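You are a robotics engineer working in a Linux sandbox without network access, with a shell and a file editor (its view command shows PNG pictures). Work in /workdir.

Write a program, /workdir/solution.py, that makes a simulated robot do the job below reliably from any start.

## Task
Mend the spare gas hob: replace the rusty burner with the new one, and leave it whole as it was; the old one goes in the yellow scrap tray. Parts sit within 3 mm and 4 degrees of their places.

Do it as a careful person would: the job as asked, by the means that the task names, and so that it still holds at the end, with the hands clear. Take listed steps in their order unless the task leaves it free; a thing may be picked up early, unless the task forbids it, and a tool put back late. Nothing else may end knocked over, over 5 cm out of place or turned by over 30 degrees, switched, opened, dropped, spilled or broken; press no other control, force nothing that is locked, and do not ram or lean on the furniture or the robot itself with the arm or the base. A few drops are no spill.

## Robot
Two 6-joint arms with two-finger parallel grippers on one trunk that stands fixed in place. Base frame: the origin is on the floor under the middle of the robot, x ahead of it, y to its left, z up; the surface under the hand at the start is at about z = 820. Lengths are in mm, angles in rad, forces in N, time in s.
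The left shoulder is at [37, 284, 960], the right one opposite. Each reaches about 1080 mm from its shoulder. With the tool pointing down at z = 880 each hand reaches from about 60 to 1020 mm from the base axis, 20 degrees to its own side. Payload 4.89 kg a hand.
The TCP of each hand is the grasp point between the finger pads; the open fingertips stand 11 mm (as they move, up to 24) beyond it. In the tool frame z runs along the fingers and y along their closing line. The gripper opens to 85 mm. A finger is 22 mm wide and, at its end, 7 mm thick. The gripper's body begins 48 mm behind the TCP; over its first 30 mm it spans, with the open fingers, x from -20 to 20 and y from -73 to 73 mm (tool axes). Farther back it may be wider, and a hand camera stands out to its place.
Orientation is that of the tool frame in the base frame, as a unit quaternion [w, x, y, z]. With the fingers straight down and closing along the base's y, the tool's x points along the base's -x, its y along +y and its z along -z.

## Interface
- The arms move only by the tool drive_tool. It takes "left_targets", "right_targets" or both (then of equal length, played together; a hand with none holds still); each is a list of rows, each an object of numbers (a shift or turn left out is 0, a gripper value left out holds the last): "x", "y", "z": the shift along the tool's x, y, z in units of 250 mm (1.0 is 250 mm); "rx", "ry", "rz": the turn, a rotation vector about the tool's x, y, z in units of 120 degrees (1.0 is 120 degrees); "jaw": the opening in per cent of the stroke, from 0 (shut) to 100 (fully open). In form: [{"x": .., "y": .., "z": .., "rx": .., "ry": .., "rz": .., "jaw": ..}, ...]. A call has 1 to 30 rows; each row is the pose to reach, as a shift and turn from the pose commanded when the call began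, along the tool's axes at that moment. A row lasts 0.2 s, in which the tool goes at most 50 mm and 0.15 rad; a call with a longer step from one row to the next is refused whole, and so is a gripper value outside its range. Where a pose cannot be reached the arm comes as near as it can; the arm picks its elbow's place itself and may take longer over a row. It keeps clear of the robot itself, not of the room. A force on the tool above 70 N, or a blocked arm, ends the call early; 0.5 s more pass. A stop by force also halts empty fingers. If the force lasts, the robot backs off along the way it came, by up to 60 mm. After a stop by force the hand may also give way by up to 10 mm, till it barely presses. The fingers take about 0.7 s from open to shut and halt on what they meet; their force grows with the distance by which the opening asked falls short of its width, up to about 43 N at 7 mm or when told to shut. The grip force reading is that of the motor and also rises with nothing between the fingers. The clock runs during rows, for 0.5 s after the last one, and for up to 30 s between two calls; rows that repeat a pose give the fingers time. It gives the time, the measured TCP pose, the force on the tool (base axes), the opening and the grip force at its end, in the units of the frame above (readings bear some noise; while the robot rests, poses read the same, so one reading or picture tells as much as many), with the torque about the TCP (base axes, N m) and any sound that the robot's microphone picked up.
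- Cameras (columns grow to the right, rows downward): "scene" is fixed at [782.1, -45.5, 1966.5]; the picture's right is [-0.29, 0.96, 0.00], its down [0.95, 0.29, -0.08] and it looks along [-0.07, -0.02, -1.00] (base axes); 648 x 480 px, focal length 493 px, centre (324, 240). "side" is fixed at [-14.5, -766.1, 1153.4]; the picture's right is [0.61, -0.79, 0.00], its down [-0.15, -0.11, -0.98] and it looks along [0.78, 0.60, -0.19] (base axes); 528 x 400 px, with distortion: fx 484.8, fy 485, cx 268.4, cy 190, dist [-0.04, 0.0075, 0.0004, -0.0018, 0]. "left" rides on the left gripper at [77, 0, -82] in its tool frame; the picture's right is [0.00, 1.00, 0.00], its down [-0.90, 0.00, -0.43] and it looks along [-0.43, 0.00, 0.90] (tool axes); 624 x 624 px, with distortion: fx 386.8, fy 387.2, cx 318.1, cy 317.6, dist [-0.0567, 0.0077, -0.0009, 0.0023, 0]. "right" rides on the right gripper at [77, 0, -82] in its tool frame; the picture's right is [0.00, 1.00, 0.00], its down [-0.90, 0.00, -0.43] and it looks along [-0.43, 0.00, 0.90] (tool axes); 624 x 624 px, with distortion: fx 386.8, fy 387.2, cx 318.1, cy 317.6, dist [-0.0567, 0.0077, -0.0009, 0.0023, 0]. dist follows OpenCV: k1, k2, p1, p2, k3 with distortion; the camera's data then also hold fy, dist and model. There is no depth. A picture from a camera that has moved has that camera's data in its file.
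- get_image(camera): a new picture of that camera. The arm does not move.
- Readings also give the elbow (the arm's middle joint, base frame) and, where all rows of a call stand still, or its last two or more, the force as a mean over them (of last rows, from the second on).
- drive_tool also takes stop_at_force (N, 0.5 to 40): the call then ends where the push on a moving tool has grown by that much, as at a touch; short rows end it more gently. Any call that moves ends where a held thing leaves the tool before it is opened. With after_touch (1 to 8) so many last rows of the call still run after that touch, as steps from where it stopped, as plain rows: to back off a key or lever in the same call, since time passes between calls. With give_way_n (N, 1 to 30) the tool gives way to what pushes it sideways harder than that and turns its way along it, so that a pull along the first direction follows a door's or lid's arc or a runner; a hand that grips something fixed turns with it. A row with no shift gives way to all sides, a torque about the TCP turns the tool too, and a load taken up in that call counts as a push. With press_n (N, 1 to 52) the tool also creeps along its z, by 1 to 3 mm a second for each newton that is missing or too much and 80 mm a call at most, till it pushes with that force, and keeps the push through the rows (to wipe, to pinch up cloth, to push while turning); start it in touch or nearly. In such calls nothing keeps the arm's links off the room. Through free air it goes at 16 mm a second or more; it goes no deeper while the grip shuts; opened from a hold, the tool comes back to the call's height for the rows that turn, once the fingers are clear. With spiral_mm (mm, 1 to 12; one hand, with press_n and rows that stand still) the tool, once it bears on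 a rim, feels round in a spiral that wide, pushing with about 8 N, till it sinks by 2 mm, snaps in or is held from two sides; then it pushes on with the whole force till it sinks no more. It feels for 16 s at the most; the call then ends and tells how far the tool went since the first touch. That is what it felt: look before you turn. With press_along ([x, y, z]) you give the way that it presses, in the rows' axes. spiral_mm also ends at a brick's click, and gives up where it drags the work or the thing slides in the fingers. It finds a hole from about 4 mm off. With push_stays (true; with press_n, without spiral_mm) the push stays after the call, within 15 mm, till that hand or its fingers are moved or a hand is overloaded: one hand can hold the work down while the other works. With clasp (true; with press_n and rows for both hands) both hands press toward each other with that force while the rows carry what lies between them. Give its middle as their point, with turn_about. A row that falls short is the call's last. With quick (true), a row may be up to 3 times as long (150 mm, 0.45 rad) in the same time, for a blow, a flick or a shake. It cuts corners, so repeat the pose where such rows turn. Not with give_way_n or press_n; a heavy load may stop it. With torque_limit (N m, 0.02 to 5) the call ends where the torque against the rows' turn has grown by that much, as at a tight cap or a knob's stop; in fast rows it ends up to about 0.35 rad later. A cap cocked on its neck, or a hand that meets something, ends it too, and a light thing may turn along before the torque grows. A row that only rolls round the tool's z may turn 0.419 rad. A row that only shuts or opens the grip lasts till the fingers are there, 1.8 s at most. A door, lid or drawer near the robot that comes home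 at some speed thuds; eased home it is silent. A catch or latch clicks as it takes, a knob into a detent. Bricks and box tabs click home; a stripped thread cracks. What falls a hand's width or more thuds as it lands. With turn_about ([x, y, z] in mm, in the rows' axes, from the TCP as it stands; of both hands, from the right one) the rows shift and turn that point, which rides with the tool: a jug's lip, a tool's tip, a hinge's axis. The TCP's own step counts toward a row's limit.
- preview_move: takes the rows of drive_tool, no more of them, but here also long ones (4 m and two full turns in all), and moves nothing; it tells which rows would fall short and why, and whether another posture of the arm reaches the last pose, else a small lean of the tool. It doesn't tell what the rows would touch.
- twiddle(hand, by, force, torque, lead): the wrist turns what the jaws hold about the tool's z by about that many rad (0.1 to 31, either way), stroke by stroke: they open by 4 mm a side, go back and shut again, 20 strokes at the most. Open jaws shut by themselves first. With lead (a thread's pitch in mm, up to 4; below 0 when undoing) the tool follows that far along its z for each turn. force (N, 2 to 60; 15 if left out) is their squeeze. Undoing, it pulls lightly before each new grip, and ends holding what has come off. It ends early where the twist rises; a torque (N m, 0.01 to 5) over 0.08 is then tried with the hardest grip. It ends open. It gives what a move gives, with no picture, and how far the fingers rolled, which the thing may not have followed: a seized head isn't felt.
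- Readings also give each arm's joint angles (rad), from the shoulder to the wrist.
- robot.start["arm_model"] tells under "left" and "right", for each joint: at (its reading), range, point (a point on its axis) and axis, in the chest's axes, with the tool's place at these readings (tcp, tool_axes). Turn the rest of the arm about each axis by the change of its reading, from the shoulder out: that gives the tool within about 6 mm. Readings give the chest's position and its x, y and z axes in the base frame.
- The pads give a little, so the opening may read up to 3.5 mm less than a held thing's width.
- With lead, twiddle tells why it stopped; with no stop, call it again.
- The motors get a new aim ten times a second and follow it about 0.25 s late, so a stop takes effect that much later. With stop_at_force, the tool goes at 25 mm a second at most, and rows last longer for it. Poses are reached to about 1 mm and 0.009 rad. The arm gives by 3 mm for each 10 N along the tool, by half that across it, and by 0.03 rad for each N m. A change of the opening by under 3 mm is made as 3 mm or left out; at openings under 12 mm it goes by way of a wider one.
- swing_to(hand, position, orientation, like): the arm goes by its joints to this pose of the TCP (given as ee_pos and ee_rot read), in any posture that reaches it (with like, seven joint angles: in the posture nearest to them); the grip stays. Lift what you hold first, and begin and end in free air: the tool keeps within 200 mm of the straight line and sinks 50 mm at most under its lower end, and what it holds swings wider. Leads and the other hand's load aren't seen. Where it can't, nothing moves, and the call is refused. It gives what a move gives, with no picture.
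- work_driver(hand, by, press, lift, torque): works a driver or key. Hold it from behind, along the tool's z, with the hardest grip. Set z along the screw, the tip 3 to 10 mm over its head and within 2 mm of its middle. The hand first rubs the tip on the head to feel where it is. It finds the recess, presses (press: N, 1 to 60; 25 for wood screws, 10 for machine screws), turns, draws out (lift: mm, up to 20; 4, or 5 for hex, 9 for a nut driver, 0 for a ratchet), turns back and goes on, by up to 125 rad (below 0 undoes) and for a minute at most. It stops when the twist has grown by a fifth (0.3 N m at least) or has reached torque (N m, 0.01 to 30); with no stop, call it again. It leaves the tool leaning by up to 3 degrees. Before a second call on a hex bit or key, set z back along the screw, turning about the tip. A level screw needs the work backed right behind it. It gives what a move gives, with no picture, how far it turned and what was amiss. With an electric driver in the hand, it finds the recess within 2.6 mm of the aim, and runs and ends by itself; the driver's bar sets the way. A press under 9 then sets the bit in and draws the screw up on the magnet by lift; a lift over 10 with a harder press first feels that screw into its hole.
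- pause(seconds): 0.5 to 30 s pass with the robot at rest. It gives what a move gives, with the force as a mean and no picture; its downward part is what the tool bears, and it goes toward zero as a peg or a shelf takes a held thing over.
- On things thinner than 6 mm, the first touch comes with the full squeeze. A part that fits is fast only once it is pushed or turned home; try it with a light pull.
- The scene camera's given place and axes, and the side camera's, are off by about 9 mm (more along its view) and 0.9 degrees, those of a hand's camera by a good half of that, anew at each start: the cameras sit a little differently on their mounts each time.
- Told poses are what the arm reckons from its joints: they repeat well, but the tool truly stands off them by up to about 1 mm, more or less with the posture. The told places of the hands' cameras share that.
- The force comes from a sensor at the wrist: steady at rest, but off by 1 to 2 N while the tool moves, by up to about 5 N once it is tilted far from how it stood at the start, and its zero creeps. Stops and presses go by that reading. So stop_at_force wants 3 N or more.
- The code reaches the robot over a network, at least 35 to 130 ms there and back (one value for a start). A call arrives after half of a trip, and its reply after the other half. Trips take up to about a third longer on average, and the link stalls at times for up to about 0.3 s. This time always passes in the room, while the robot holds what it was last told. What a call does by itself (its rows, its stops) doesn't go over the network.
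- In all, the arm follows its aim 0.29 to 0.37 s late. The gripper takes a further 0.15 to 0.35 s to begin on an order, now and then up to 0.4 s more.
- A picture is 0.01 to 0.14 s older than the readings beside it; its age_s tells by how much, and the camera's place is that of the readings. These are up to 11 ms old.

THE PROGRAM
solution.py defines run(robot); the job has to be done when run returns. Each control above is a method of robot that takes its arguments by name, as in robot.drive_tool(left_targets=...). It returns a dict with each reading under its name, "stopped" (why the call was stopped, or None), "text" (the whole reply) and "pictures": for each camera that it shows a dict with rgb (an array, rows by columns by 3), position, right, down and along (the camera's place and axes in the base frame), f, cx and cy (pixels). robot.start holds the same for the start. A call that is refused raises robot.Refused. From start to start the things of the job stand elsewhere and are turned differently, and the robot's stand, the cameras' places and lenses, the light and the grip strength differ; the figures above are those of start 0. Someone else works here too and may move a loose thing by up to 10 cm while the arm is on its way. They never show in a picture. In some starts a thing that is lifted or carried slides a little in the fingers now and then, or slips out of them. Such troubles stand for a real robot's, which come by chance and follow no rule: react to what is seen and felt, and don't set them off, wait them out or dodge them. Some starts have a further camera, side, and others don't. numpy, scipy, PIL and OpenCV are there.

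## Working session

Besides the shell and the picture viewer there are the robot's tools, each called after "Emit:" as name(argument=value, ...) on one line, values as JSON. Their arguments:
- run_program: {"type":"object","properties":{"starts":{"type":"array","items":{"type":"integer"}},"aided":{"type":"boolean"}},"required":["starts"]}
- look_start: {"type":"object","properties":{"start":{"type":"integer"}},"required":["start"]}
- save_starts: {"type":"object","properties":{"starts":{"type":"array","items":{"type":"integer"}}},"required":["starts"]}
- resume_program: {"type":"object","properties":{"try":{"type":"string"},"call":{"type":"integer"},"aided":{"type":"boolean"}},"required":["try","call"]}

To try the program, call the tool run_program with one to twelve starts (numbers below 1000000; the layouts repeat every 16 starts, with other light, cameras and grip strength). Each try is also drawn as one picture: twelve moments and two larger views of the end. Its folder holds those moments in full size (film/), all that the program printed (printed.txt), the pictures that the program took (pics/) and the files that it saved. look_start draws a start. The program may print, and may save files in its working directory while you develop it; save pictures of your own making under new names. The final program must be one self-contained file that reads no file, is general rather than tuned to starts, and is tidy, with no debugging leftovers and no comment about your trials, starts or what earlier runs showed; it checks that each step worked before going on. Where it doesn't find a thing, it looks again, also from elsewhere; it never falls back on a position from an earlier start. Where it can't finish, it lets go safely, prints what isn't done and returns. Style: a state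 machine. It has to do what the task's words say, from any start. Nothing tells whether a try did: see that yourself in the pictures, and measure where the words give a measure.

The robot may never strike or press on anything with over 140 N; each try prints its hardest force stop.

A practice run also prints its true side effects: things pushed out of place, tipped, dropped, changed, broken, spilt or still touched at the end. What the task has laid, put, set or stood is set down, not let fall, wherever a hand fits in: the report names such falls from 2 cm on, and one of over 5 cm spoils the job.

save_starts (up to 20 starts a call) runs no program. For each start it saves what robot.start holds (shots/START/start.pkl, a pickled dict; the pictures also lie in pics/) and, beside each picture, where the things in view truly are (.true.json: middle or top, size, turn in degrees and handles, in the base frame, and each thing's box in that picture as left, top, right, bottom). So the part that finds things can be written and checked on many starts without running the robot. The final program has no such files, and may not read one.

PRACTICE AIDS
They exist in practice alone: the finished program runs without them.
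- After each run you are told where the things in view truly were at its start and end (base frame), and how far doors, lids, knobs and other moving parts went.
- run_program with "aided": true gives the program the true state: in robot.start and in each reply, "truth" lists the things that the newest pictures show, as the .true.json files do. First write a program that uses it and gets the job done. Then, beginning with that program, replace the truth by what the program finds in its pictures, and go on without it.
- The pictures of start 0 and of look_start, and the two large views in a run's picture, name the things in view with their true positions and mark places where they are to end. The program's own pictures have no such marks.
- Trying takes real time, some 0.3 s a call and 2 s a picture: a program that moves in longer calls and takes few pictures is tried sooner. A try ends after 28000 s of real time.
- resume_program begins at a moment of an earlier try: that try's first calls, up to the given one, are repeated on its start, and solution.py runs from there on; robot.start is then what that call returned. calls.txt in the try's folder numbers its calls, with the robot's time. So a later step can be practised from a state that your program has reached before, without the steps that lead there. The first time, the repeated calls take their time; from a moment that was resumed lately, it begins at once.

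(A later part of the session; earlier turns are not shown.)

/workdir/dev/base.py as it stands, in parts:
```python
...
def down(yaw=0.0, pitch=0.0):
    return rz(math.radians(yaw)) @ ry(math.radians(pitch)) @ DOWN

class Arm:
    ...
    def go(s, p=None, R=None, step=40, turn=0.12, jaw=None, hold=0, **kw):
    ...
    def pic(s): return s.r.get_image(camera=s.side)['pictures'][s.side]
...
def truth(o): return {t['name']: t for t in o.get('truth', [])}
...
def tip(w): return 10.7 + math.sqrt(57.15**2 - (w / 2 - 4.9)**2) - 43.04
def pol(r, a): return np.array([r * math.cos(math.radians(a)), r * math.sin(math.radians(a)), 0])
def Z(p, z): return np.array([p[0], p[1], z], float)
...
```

View /tmp/m2.png

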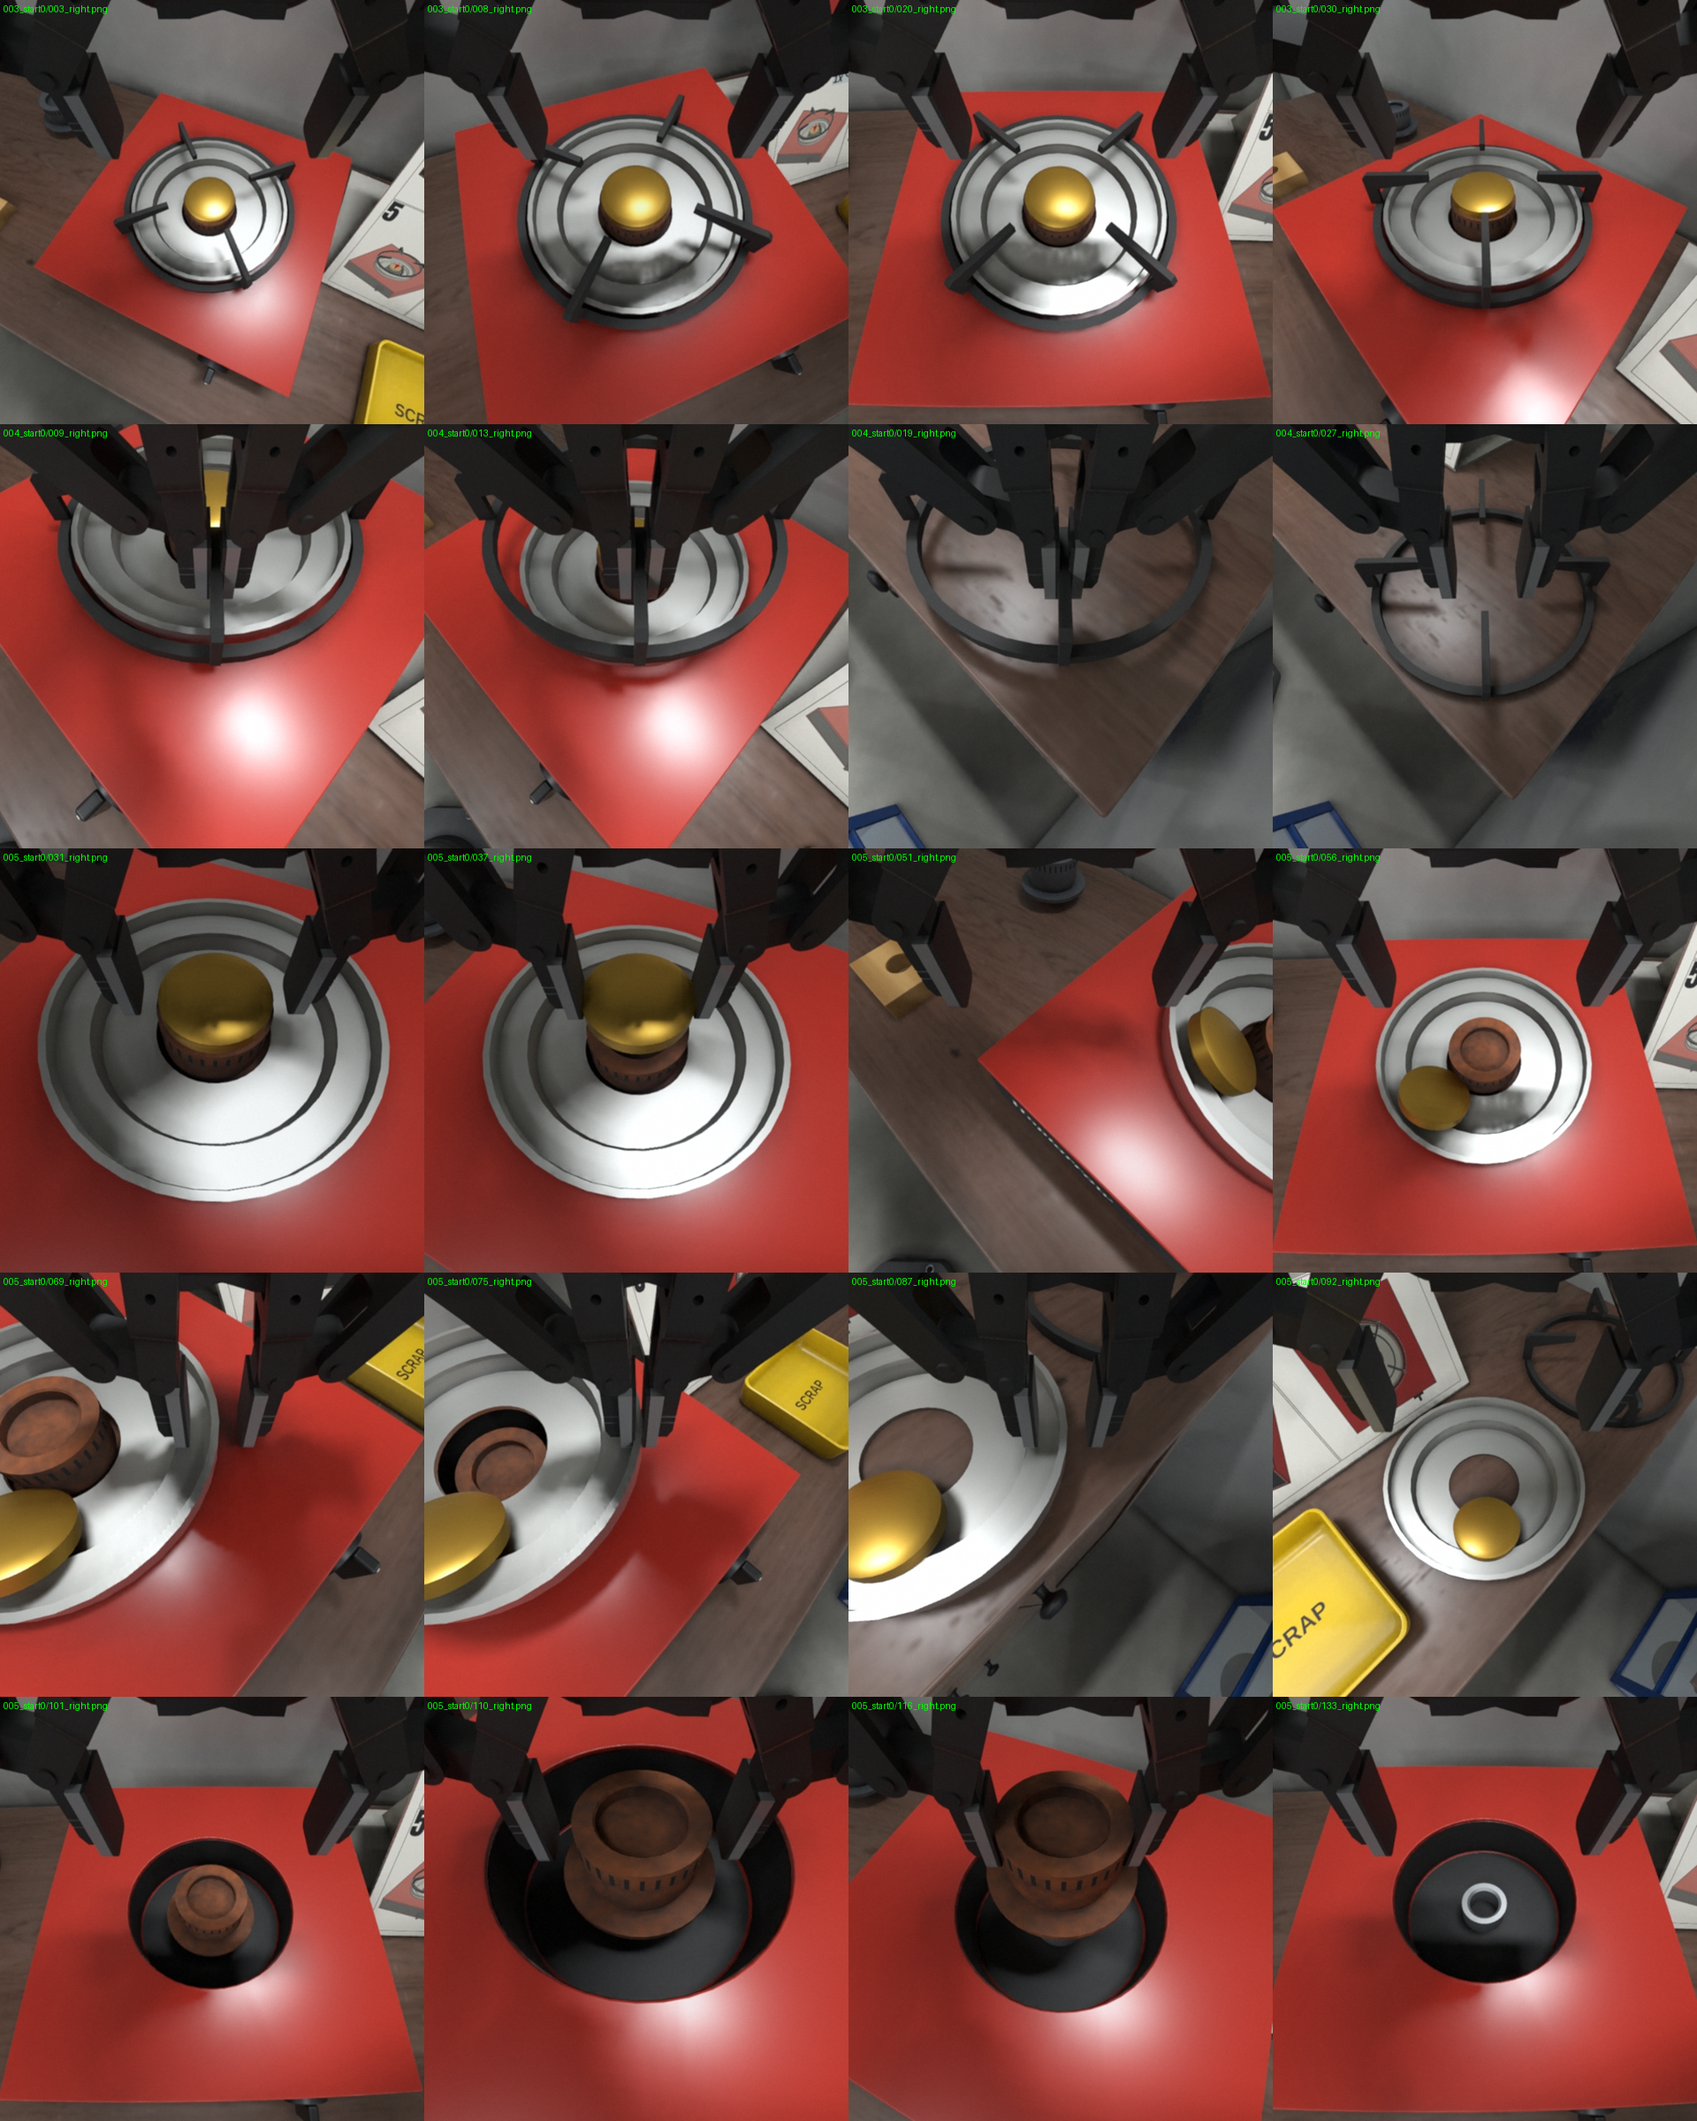

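View /tmp/m3.png

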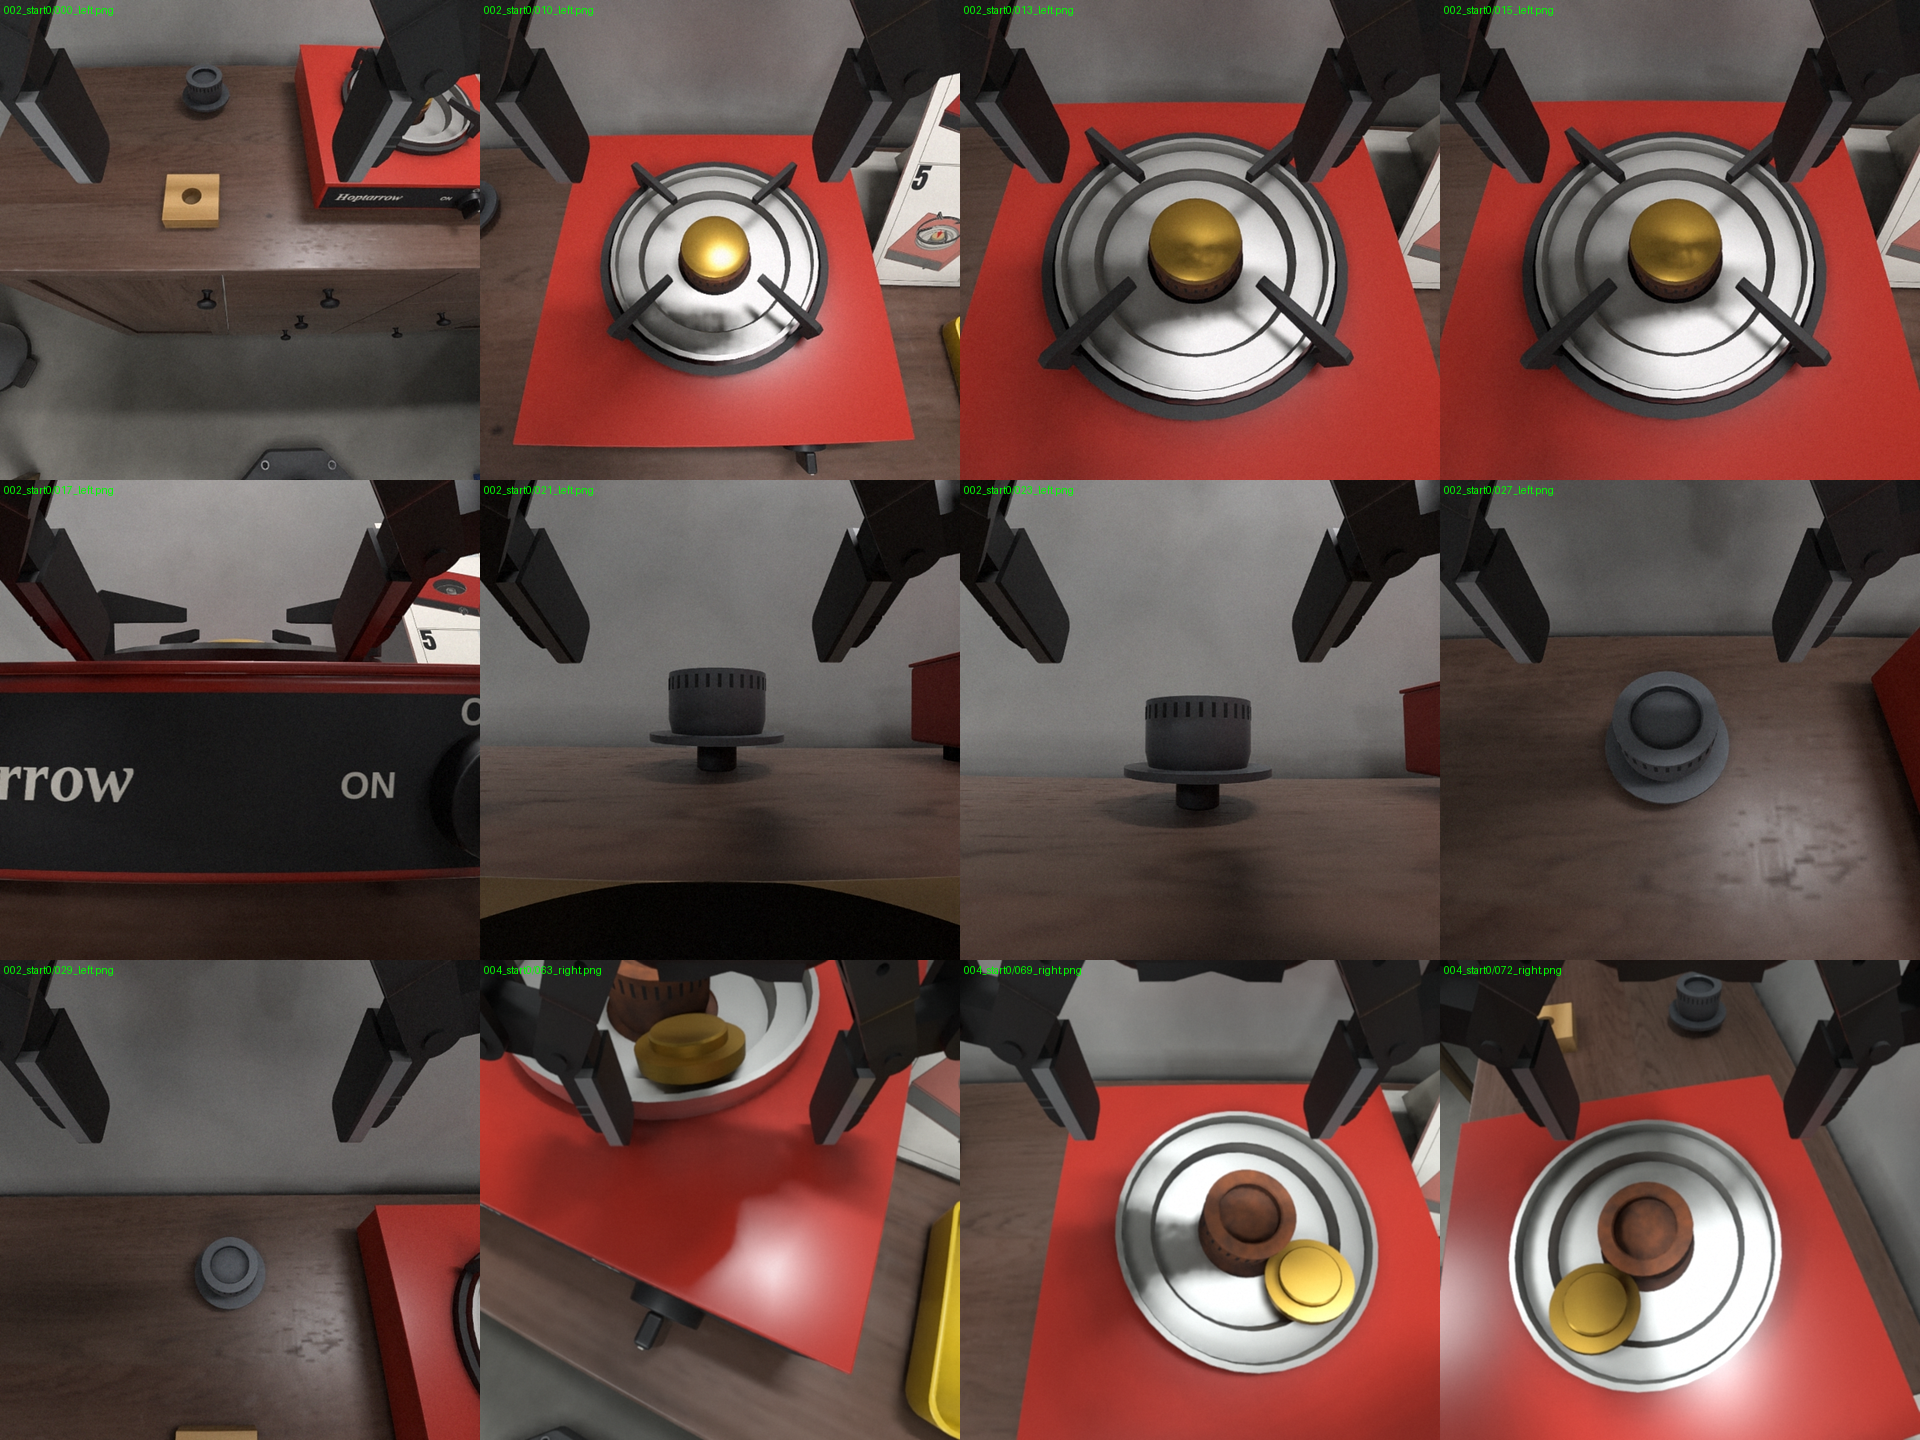

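```bash
cd /workdir; for s in 16 17 18 19 20 21 22 23 24 25; do echo "== $s"; grep -v "^$" runs/007_start$s/printed.txt | cut -c1-210 | head -12; done 2>/dev/null | head -110
```

```text
== 16
pan su [686.0, -770.0, 840.0] 0 -90.0 
grip 0.0
cap [696.0, 55.0, 903.0] 0 [ -1.  -0. -19.] 0
drip b [677.0, -551.0, 832.0] 0 -91.0  leg0 [-1. -1. -4.] tilt 3 yaw 0.0 t66.4;
rusty  [692.0, -360.0, 852.0] 0 -90.0 
new bu [801.0, -50.0, 880.0] 0 116.0 
drip b [802.0, -50.0, 895.0] 0 -92.0  leg0 [ 0. -0. -4.] tilt 3 yaw 0.0 t154.5;
cap [801.0, -50.0, 911.0] 0 [ -1.  -0. -19.] 0
pan su [801.0, -49.0, 915.0] 0 -90.0  leg0 [ 0. -1. -2.] tilt 3 yaw 0.0 t200.8; leg2 [ 1.  0. -2.] tilt 4 yaw 0.0 t209.8;
== 17
pan su [686.0, -870.0, 840.0] 0 -90.0  leg3 [-1. -1. -7.] tilt 9 yaw 0.0 t20.3;
grip 0.0
cap [696.0, -44.0, 903.0] 0 [  0.   1. -20.] 0
LOST drip bowl leg 1 t67.5 in row 7 (right hand): the held thing left the tool; at [ 616. -269.  972.] -> [675.0, -212.0, 907.0] tilt 0
== 18
pan su [786.0, -870.0, 840.0] 0 -90.0 
grip 0.1
cap [796.0, -45.0, 903.0] 0 [ -1.  -1. -20.] 0
drip b [776.0, -650.0, 832.0] 0 -90.0  leg0 [-1. -0. -3.] tilt 2 yaw 0.0 t65.8;
rusty  [791.0, -460.0, 852.0] 0 -90.0 
new bu [901.0, -150.0, 880.0] 0 89.0 
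drip b [901.0, -150.0, 895.0] 0 -90.0  leg0 [-1. -0. -3.] tilt 2 yaw 0.0 t150.9;
MOVED flame cap [796.0, -45.0, 903.0] [802.0, -86.0, 903.0]
MOVED flame cap [796.0, -45.0, 903.0] [802.0, -86.0, 903.0]
LOST cap leg 0 t175.3 at [802. -86. 942.] -> {'name': 'flame cap', 'centre': [805.0, -95.0, 903.0], 'size': [54.0, 54.0, 16.0], 'yaw': -150.0, 'tilt': 0, 'foot_top_z': [895.0, 911.0]}
== 19
pan su [686.0, -770.0, 860.0] 12 -89.0  leg0 [-1. -0. -3.] tilt 3 yaw 0.0 t8.9; leg1 [-1. -1. -2.] tilt 6 yaw 0.0 t11.0; leg2 [-16. -16. -32.] tilt 45 yaw 10.0 t17.5; leg3 [16. 17. 42.] tilt 5 yaw 0.0 t19.6;
grip 0.1
cap [696.0, 55.0, 903.0] 0 [ -0.   0. -20.] 0
drip b [676.0, -550.0, 832.0] 0 -90.0  leg0 [-1. -1. -4.] tilt 3 yaw 0.0 t62.1; leg2 [-10. -10. -38.] tilt 29 yaw 4.0 t68.5; leg3 [10. 10. 30.] tilt 7 yaw 0.0 t70.7;
rusty  [691.0, -360.0, 848.0] 0 -90.0 
new bu [801.0, -50.0, 880.0] 0 -58.0 
LOST drip bowl leg 0 t140.5 in row 7 (right hand): the held thing left the tool; at [ 616. -609.  917.] -> [673.0, -550.0, 832.0] tilt 0
== 20
pan su [687.0, -770.0, 840.0] 0 -90.0  leg2 [ -3.  -3. -14.] tilt 13 yaw 0.0 t18.6; leg3 [2. 1. 4.] tilt 8 yaw 0.0 t21.0;
grip 0.2
cap [697.0, 55.0, 903.0] 0 [  0.  -0. -19.] 0
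drip b [676.0, -551.0, 832.0] 0 -90.0  leg0 [-0. -1. -3.] tilt 2 yaw 0.0 t66.5;
rusty  [691.0, -360.0, 852.0] 0 -90.0 
new bu [801.0, -50.0, 880.0] 0 107.0 
drip b [802.0, -51.0, 895.0] 0 -93.0  leg0 [-1. -1. -4.] tilt 2 yaw 0.0 t152.6; leg1 [  0.  -2. -10.] tilt 7 yaw -1.0 t157.2;
LOST cap leg 1 t179.0 at [766. -11. 954.] -> {'name': 'flame cap', 'centre': [758.0, -16.0, 902.0], 'size': [54.0, 54.0, 16.0], 'yaw': -90.0, 'tilt': 28, 'foot_top_z': [876.0, 927.0]}
== 21
pan su [736.0, -870.0, 840.0] 0 -90.0 
grip 0.2
cap [746.0, -45.0, 903.0] 0 [ -0.   1. -20.] 0
drip b [726.0, -649.0, 832.0] 0 -90.0  leg0 [-0.  1. -2.] tilt 2 yaw 0.0 t62.3;
rusty  [742.0, -459.0, 852.0] 0 -90.0 
new bu [852.0, -150.0, 880.0] 0 -118.0 
drip b [850.0, -149.0, 895.0] 0 -89.0  leg0 [-1.  0. -3.] tilt 2 yaw 0.0 t145.3;
cap [851.0, -149.0, 911.0] 0 [  1.   0. -19.] 0
pan su [849.0, -150.0, 915.0] 0 -90.0 
== 22
pan su [686.0, -770.0, 840.0] 0 -90.0 
grip 0.1
cap [696.0, 55.0, 903.0] 0 [ -0.   0. -20.] 0
drip b [676.0, -550.0, 832.0] 0 -90.0  leg2 [ 0. -0. -2.] tilt 2 yaw 0.0 t71.2;
rusty  [691.0, -360.0, 852.0] 0 -90.0 
new bu [801.0, -50.0, 880.0] 0 -124.0 
drip b [801.0, -49.0, 895.0] 0 -90.0  leg0 [-0. -0. -2.] tilt 1 yaw 0.0 t145.6;
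cap [802.0, -49.0, 911.0] 0 [  0.   0. -20.] 0
pan su [800.0, -50.0, 915.0] 0 -90.0  leg1 [-1. -2. -7.] tilt 6 yaw 0.0 t197.6;
== 23
pan su [687.0, -770.0, 840.0] 0 -90.0 
grip 0.1
cap [695.0, 56.0, 903.0] 0 [  0.   1. -20.] 0
drip b [676.0, -549.0, 832.0] 0 -89.0  leg0 [ 0.  1. -2.] tilt 1 yaw 0.0 t65.3;
rusty  [692.0, -359.0, 852.0] 0 -90.0 
new bu [802.0, -50.0, 880.0] 0 -94.0 
drip b [801.0, -49.0, 895.0] 0 -88.0  leg0 [-0.  0. -3.] tilt 1 yaw 0.0 t149.3;
cap [801.0, -49.0, 911.0] 0 [  0.   1. -20.] 0
pan su [799.0, -49.0, 915.0] 0 -90.0 
== 24
pan su [687.0, -769.0, 840.0] 0 -90.0  leg0 [ -2.  -2. -12.] tilt 11 yaw 1.0 t9.4; leg1 [3. 2. 8.] tilt 4 yaw 0.0 t11.7; leg2 [-24. -22. -41.] tilt 58 yaw 17.0 t18.4; leg3 [23. 23. 35.] tilt 7 yaw 0.0 t20.7;
grip 0.1
MOVED flame cap [801.0, -50.0, 911.0] [757.0, -81.0, 903.0]
cap [757.0, -81.0, 903.0] 155 [  61. -135.  -40.] 155
drip b [801.0, -49.0, 895.0] 0 -89.0  leg0 [ -1.  -2. -41.] tilt 0 yaw 0.0 t66.9; leg1 [126.  60.   0.] tilt 0 yaw 0.0 t69.2; leg2 [ -0. 439.  -0.] tilt 0 yaw 0.0 t73.9; leg3 [-1.  1. 92.] tilt 0 yaw 0.0 t76.1;
   SHORT [801.         -50.         901.48000096] [801.6 -50.7 905.5]
   SHORT [801.         -50.         957.48000096] [801.6 -49.8 953.3]
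rusty  [690.0, -359.0, 853.0] 0 -91.0 
LOST new burner leg 0 t123.6 in row 12 (left hand): the held thing left the tool; at [785. 175. 952.] -> [785.0, 175.0, 848.0] tilt 0
== 25
pan su [737.0, -820.0, 840.0] 0 -90.0 
grip 0.0
cap [746.0, 6.0, 903.0] 0 [ -1.   1. -18.] 0
drip b [726.0, -600.0, 832.0] 0 -90.0  leg0 [-0. -0. -2.] tilt 2 yaw 0.0 t65.3;
rusty  [741.0, -410.0, 852.0] 0 -90.0 
new bu [851.0, -100.0, 880.0] 0 -84.0 
drip b [851.0, -99.0, 895.0] 0 -90.0  leg0 [-0. -1. -3.] tilt 2 yaw 0.0 t149.6;
cap [851.0, -100.0, 911.0] 0 [ -1.   0. -19.] 0
pan su [851.0, -100.0, 915.0] 0 -90.0  leg1 [-2. -0. -5.] tilt 4 yaw 0.0 t202.2;
```

```bash
cd /workdir; cat dev/base.py > solution.py; cat >> solution.py <<'EOF'
class Lost(Exception): pass
def run(robot):
    try: job(robot)
    except Lost as e: print('LOST', e)
def job(robot):
    L, R = Arm(robot, 'left'), Arm(robot, 'right')
    T0 = truth(robot.start)
    H = Z(T0['drip bowl']['centre'], 894.6)
    def tr(name): return truth(robot.get_image(camera='scene')).get(name)
    def rel(A, name):
        t = truth(robot.get_image(camera=A.side)).get(name) or tr(name)
        return np.array(t['centre']) - A.pos, t['tilt'], t['yaw']
    def carry(A, name, Rm, gp, w, path, zdown):
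        A.go(gp + [0, 0, 30], Rm, jaw=w); A.go(gp, step=12); A.go(jaw=0, hold=2); d0, t0, y0 = rel(A, name); log = f'w{A.width} gf{A.o[A.side+"_gripper_force"]}'
        for i, (p, st) in enumerate(path):
            o = A.go(p, step=st)
            if o['stopped']:
                robot.pause(seconds=1); A.pic(); t = tr(name); raise Lost(f"{name} {log} leg {i} t{o['clock']} {o['stopped'][8:60]} at {A.pos.round()} -> {t and t['centre']} tilt {t and t['tilt']}")
            d, t, y = rel(A, name)
            if np.abs(d - d0).max() > 1.8 or t > t0 + 1: log += f' leg{i} {(d - d0).round()} tilt {t} yaw {y - y0} w{A.width};'; d0, t0 = d, t
        A.go(Z(A.cp, zdown), step=2, stop_at_force=7); A.go(jaw=w, hold=2); A.rel([0, 0, 45])
        t = tr(name) or truth(robot.get_image(camera=A.side)).get(name)
        print(name[:6], t['centre'], t['tilt'], t['yaw'], log)
    R.go([600, -200, 1050], down(45, 0))
    o = pol(71.5, 135); g = H + o; P = H + [-138, -510, 0] + o; zg = 894.6 + 28.5 + tip(55)
    R.go(Z(g, 1000), jaw=68)
    carry(R, 'pan support', down(45), Z(g, zg), 68, [(Z(g, zg + 38), 8), (Z(H + [-115, -110, 0] + o, zg + 38), 20), (Z(H + [-115, -300, 0] + o, zg + 20), 20), (Z(P, zg + 20), 20), (Z(P, zg - 60), 15)], zg - 85)
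    R.go(Z(R.cp, 1000))
    R.go(Z(P, zg))
    carry(R, 'pan support', down(45), Z(P, zg - 74.6), 68, [(Z(P, zg + 20), 15), (Z(H + [-115, -300, 0] + o, zg + 20), 20), (Z(H + [-115, -110, 0] + o, zg + 38), 20), (Z(g, zg + 38), 20), (Z(g, zg + 20), 8)], zg - 8)
EOF
```

```text
(no output)
```

Emit:
run_program(starts=[19,24,20,17], aided=true)

```text
start 19: the program ran to its end; ended at 50 s after 40 calls; force stops 0; side effects: none; picture: runs/009_start19/film.png
truly, at the start (base frame, mm): new burner middle [773.0, 183.0, 854.0], turned -58.0 degrees; drip bowl middle [801.0, -50.0, 895.0], turned -90.0 degrees; flame cap middle [801.0, -50.0, 911.0], turned -90.0 degrees; pan support middle [801.0, -50.0, 915.0], turned -90.0 degrees; rusty burner middle [801.0, -50.0, 880.0], turned -90.0 degrees; yellow scrap tray top [691.0, -360.0, 824.0], turned -90.0 degrees; scrap tray middle [691.0, -360.0, 835.0], turned -90.0 degrees; spare hob knob middle [652.0, -120.0, 860.0], turned to 0.0 degrees (shut 0.0, open 90.0); wooden block middle [773.0, 183.0, 832.0], turned -58.0 degrees; gas hob leaflet middle [893.0, -444.0, 953.0], turned -89.0 degrees; spare gas hob middle [801.0, -50.0, 857.0], turned -90.0 degrees
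truly, at the end (base frame, mm): new burner middle [773.0, 183.0, 854.0], turned -58.0 degrees; drip bowl middle [801.0, -50.0, 895.0], turned -90.0 degrees; flame cap middle [801.0, -50.0, 911.0], turned -90.0 degrees; pan support middle [802.0, -51.0, 915.0], turned -90.0 degrees; rusty burner middle [801.0, -50.0, 880.0], turned -90.0 degrees; yellow scrap tray top [691.0, -360.0, 824.0], turned -90.0 degrees; spare gas hob middle [801.0, -50.0, 857.0], turned -90.0 degrees; spare hob knob middle [652.0, -120.0, 860.0], turned to 0.0 degrees (shut 0.0, open 90.0); wooden block middle [773.0, 183.0, 832.0], turned -58.0 degrees; top left dish cupboard drawer middle [721.0, 35.0, 647.0], slid to 0.0 (shut 0.0, open 308.0); scrap tray middle [691.0, -360.0, 835.0], turned -90.0 degrees
truly, parts that move: spare hob knob turns from 0 (shut) to 90 (open) degrees: 0 at the start, 0 to 0 on the way, 0 at the end; top right dish cupboard drawer slides from 0 (shut) to 308 (open) mm: 0 at the start, 0 to 0 on the way, 0 at the end; top left dish cupboard drawer slides from 0 (shut) to 308 (open) mm: 0 at the start, 0 to 0 on the way, 0 at the end
pan su [663.0, -561.0, 840.0] 0 -90.0 w54.7 gf21.2
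pan su [802.0, -51.0, 915.0] 0 -90.0 w54.7 gf21.8 leg2 [-0.  0. -6.] tilt 2 yaw 0.0 w55.0;

start 24: the program ran to its end; ended at 53 s after 40 calls; force stops 0; side effects: none; picture: runs/009_start24/film.png
truly, at the start (base frame, mm): new burner middle [785.0, 175.0, 848.0], turned 12.0 degrees; drip bowl middle [801.0, -50.0, 895.0], turned -90.0 degrees; flame cap middle [801.0, -50.0, 911.0], turned -90.0 degrees; pan support middle [801.0, -50.0, 915.0], turned -90.0 degrees; rusty burner middle [801.0, -50.0, 880.0], turned -90.0 degrees; yellow scrap tray top [691.0, -360.0, 824.0], turned -90.0 degrees; wooden block middle [676.0, 260.0, 832.0], turned -90.0 degrees; spare hob knob middle [652.0, -120.0, 860.0], turned to 0.0 degrees (shut 0.0, open 90.0); scrap tray middle [691.0, -360.0, 835.0], turned -90.0 degrees; spare gas hob middle [801.0, -50.0, 857.0], turned -90.0 degrees
truly, at the end (base frame, mm): new burner middle [785.0, 175.0, 848.0], turned 12.0 degrees; drip bowl middle [801.0, -50.0, 895.0], turned -90.0 degrees; flame cap middle [801.0, -50.0, 911.0], turned -90.0 degrees; pan support middle [801.0, -51.0, 915.0], turned -90.0 degrees; rusty burner middle [801.0, -50.0, 880.0], turned -90.0 degrees; yellow scrap tray top [691.0, -360.0, 824.0], turned -90.0 degrees; spare gas hob middle [801.0, -50.0, 857.0], turned -90.0 degrees; spare hob knob middle [652.0, -120.0, 860.0], turned to 0.0 degrees (shut 0.0, open 90.0); wooden block middle [676.0, 260.0, 832.0], turned -90.0 degrees; top left dish cupboard drawer middle [721.0, 35.0, 647.0], slid to 0.0 (shut 0.0, open 308.0); scrap tray middle [691.0, -360.0, 835.0], turned -90.0 degrees
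truly, parts that move: spare hob knob turns from 0 (shut) to 90 (open) degrees: 0 at the start, 0 to 0 on the way, 0 at the end; top right dish cupboard drawer slides from 0 (shut) to 308 (open) mm: 0 at the start, 0 to 0 on the way, 0 at the end; top left dish cupboard drawer slides from 0 (shut) to 308 (open) mm: 0 at the start, 0 to 0 on the way, 0 at the end
pan su [663.0, -561.0, 840.0] 0 -90.0 w54.8 gf22.4
pan su [801.0, -51.0, 915.0] 0 -90.0 w54.8 gf22.9 leg1 [ 0.  1. -5.] tilt 1 yaw 0.0 w55.2; leg3 [-1.  0. -8.] tilt 5 yaw 0.0 w55.2;

start 20: the program ran to its end; ended at 52 s after 40 calls; force stops 0; side effects: none; picture: runs/009_start20/film.png
truly, at the start (base frame, mm): new burner middle [790.0, 173.0, 848.0], turned 107.0 degrees; drip bowl middle [801.0, -50.0, 895.0], turned -90.0 degrees; flame cap middle [801.0, -50.0, 911.0], turned -90.0 degrees; pan support middle [801.0, -50.0, 915.0], turned -90.0 degrees; rusty burner middle [801.0, -50.0, 880.0], turned -90.0 degrees; yellow scrap tray top [691.0, -360.0, 824.0], turned -90.0 degrees; scrap tray middle [691.0, -360.0, 835.0], turned -90.0 degrees; gas hob leaflet middle [882.0, -484.0, 953.0], turned -87.0 degrees; wooden block middle [676.0, 260.0, 832.0], turned -90.0 degrees; spare hob knob middle [652.0, -120.0, 860.0], turned to 0.0 degrees (shut 0.0, open 90.0)
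truly, at the end (base frame, mm): new burner middle [790.0, 173.0, 848.0], turned 107.0 degrees; drip bowl middle [801.0, -50.0, 895.0], turned -90.0 degrees; flame cap middle [801.0, -50.0, 911.0], turned -90.0 degrees; pan support middle [802.0, -51.0, 915.0], turned -90.0 degrees; rusty burner middle [801.0, -50.0, 880.0], turned -90.0 degrees; yellow scrap tray top [691.0, -360.0, 824.0], turned -90.0 degrees; spare gas hob middle [801.0, -50.0, 857.0], turned -90.0 degrees; spare hob knob middle [652.0, -120.0, 860.0], turned to 0.0 degrees (shut 0.0, open 90.0); wooden block middle [676.0, 260.0, 832.0], turned -90.0 degrees; top left dish cupboard drawer middle [721.0, 35.0, 647.0], slid to 0.0 (shut 0.0, open 308.0); scrap tray middle [691.0, -360.0, 835.0], turned -90.0 degrees
truly, parts that move: spare hob knob turns from 0 (shut) to 90 (open) degrees: 0 at the start, 0 to 0 on the way, 0 at the end; top right dish cupboard drawer slides from 0 (shut) to 308 (open) mm: 0 at the start, 0 to 0 on the way, 0 at the end; top left dish cupboard drawer slides from 0 (shut) to 308 (open) mm: 0 at the start, 0 to 0 on the way, 0 at the end
pan su [664.0, -561.0, 840.0] 0 -90.0 w54.7 gf29.0
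pan su [802.0, -51.0, 915.0] 0 -90.0 w54.7 gf28.9 leg3 [-1.  1. -8.] tilt 2 yaw 0.0 w55.1;

start 17: the program ran to its end; ended at 51 s after 40 calls; force stops 0; side effects: none; picture: runs/009_start17/film.png
truly, at the start (base frame, mm): new burner middle [640.0, 56.0, 848.0], turned 2.0 degrees; drip bowl middle [801.0, -150.0, 895.0], turned -90.0 degrees; flame cap middle [801.0, -150.0, 911.0], turned -90.0 degrees; pan support middle [801.0, -150.0, 915.0], turned -90.0 degrees; rusty burner middle [801.0, -150.0, 880.0], turned -90.0 degrees; yellow scrap tray top [691.0, -460.0, 824.0], turned -90.0 degrees; scrap tray middle [691.0, -460.0, 835.0], turned -90.0 degrees; gas hob leaflet middle [888.0, -562.0, 953.0], turned -87.0 degrees; wooden block middle [676.0, 160.0, 832.0], turned -90.0 degrees; spare hob knob middle [652.0, -220.0, 860.0], turned to 0.0 degrees (shut 0.0, open 90.0)
truly, at the end (base frame, mm): new burner middle [640.0, 56.0, 848.0], turned 2.0 degrees; drip bowl middle [801.0, -150.0, 895.0], turned -90.0 degrees; flame cap middle [801.0, -150.0, 911.0], turned -90.0 degrees; pan support middle [802.0, -150.0, 915.0], turned -90.0 degrees; rusty burner middle [801.0, -150.0, 880.0], turned -90.0 degrees; yellow scrap tray top [691.0, -460.0, 824.0], turned -90.0 degrees; spare gas hob middle [801.0, -150.0, 857.0], turned -90.0 degrees; spare hob knob middle [652.0, -220.0, 860.0], turned to 0.0 degrees (shut 0.0, open 90.0); wooden block middle [676.0, 160.0, 832.0], turned -90.0 degrees; top left dish cupboard drawer middle [721.0, -65.0, 647.0], slid to 0.0 (shut 0.0, open 308.0); scrap tray middle [691.0, -460.0, 835.0], turned -90.0 degrees
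truly, parts that move: spare hob knob turns from 0 (shut) to 90 (open) degrees: 0 at the start, 0 to 0 on the way, 0 at the end; top left dish cupboard drawer slides from 0 (shut) to 308 (open) mm: 0 at the start, 0 to 0 on the way, 0 at the end; top right dish cupboard drawer slides from 0 (shut) to 308 (open) mm: 0 at the start, 0 to 0 on the way, 0 at the end
pan su [663.0, -661.0, 840.0] 0 -90.0 w54.9 gf30.9
pan su [802.0, -150.0, 915.0] 0 -90.0 w54.9 gf30.9
```

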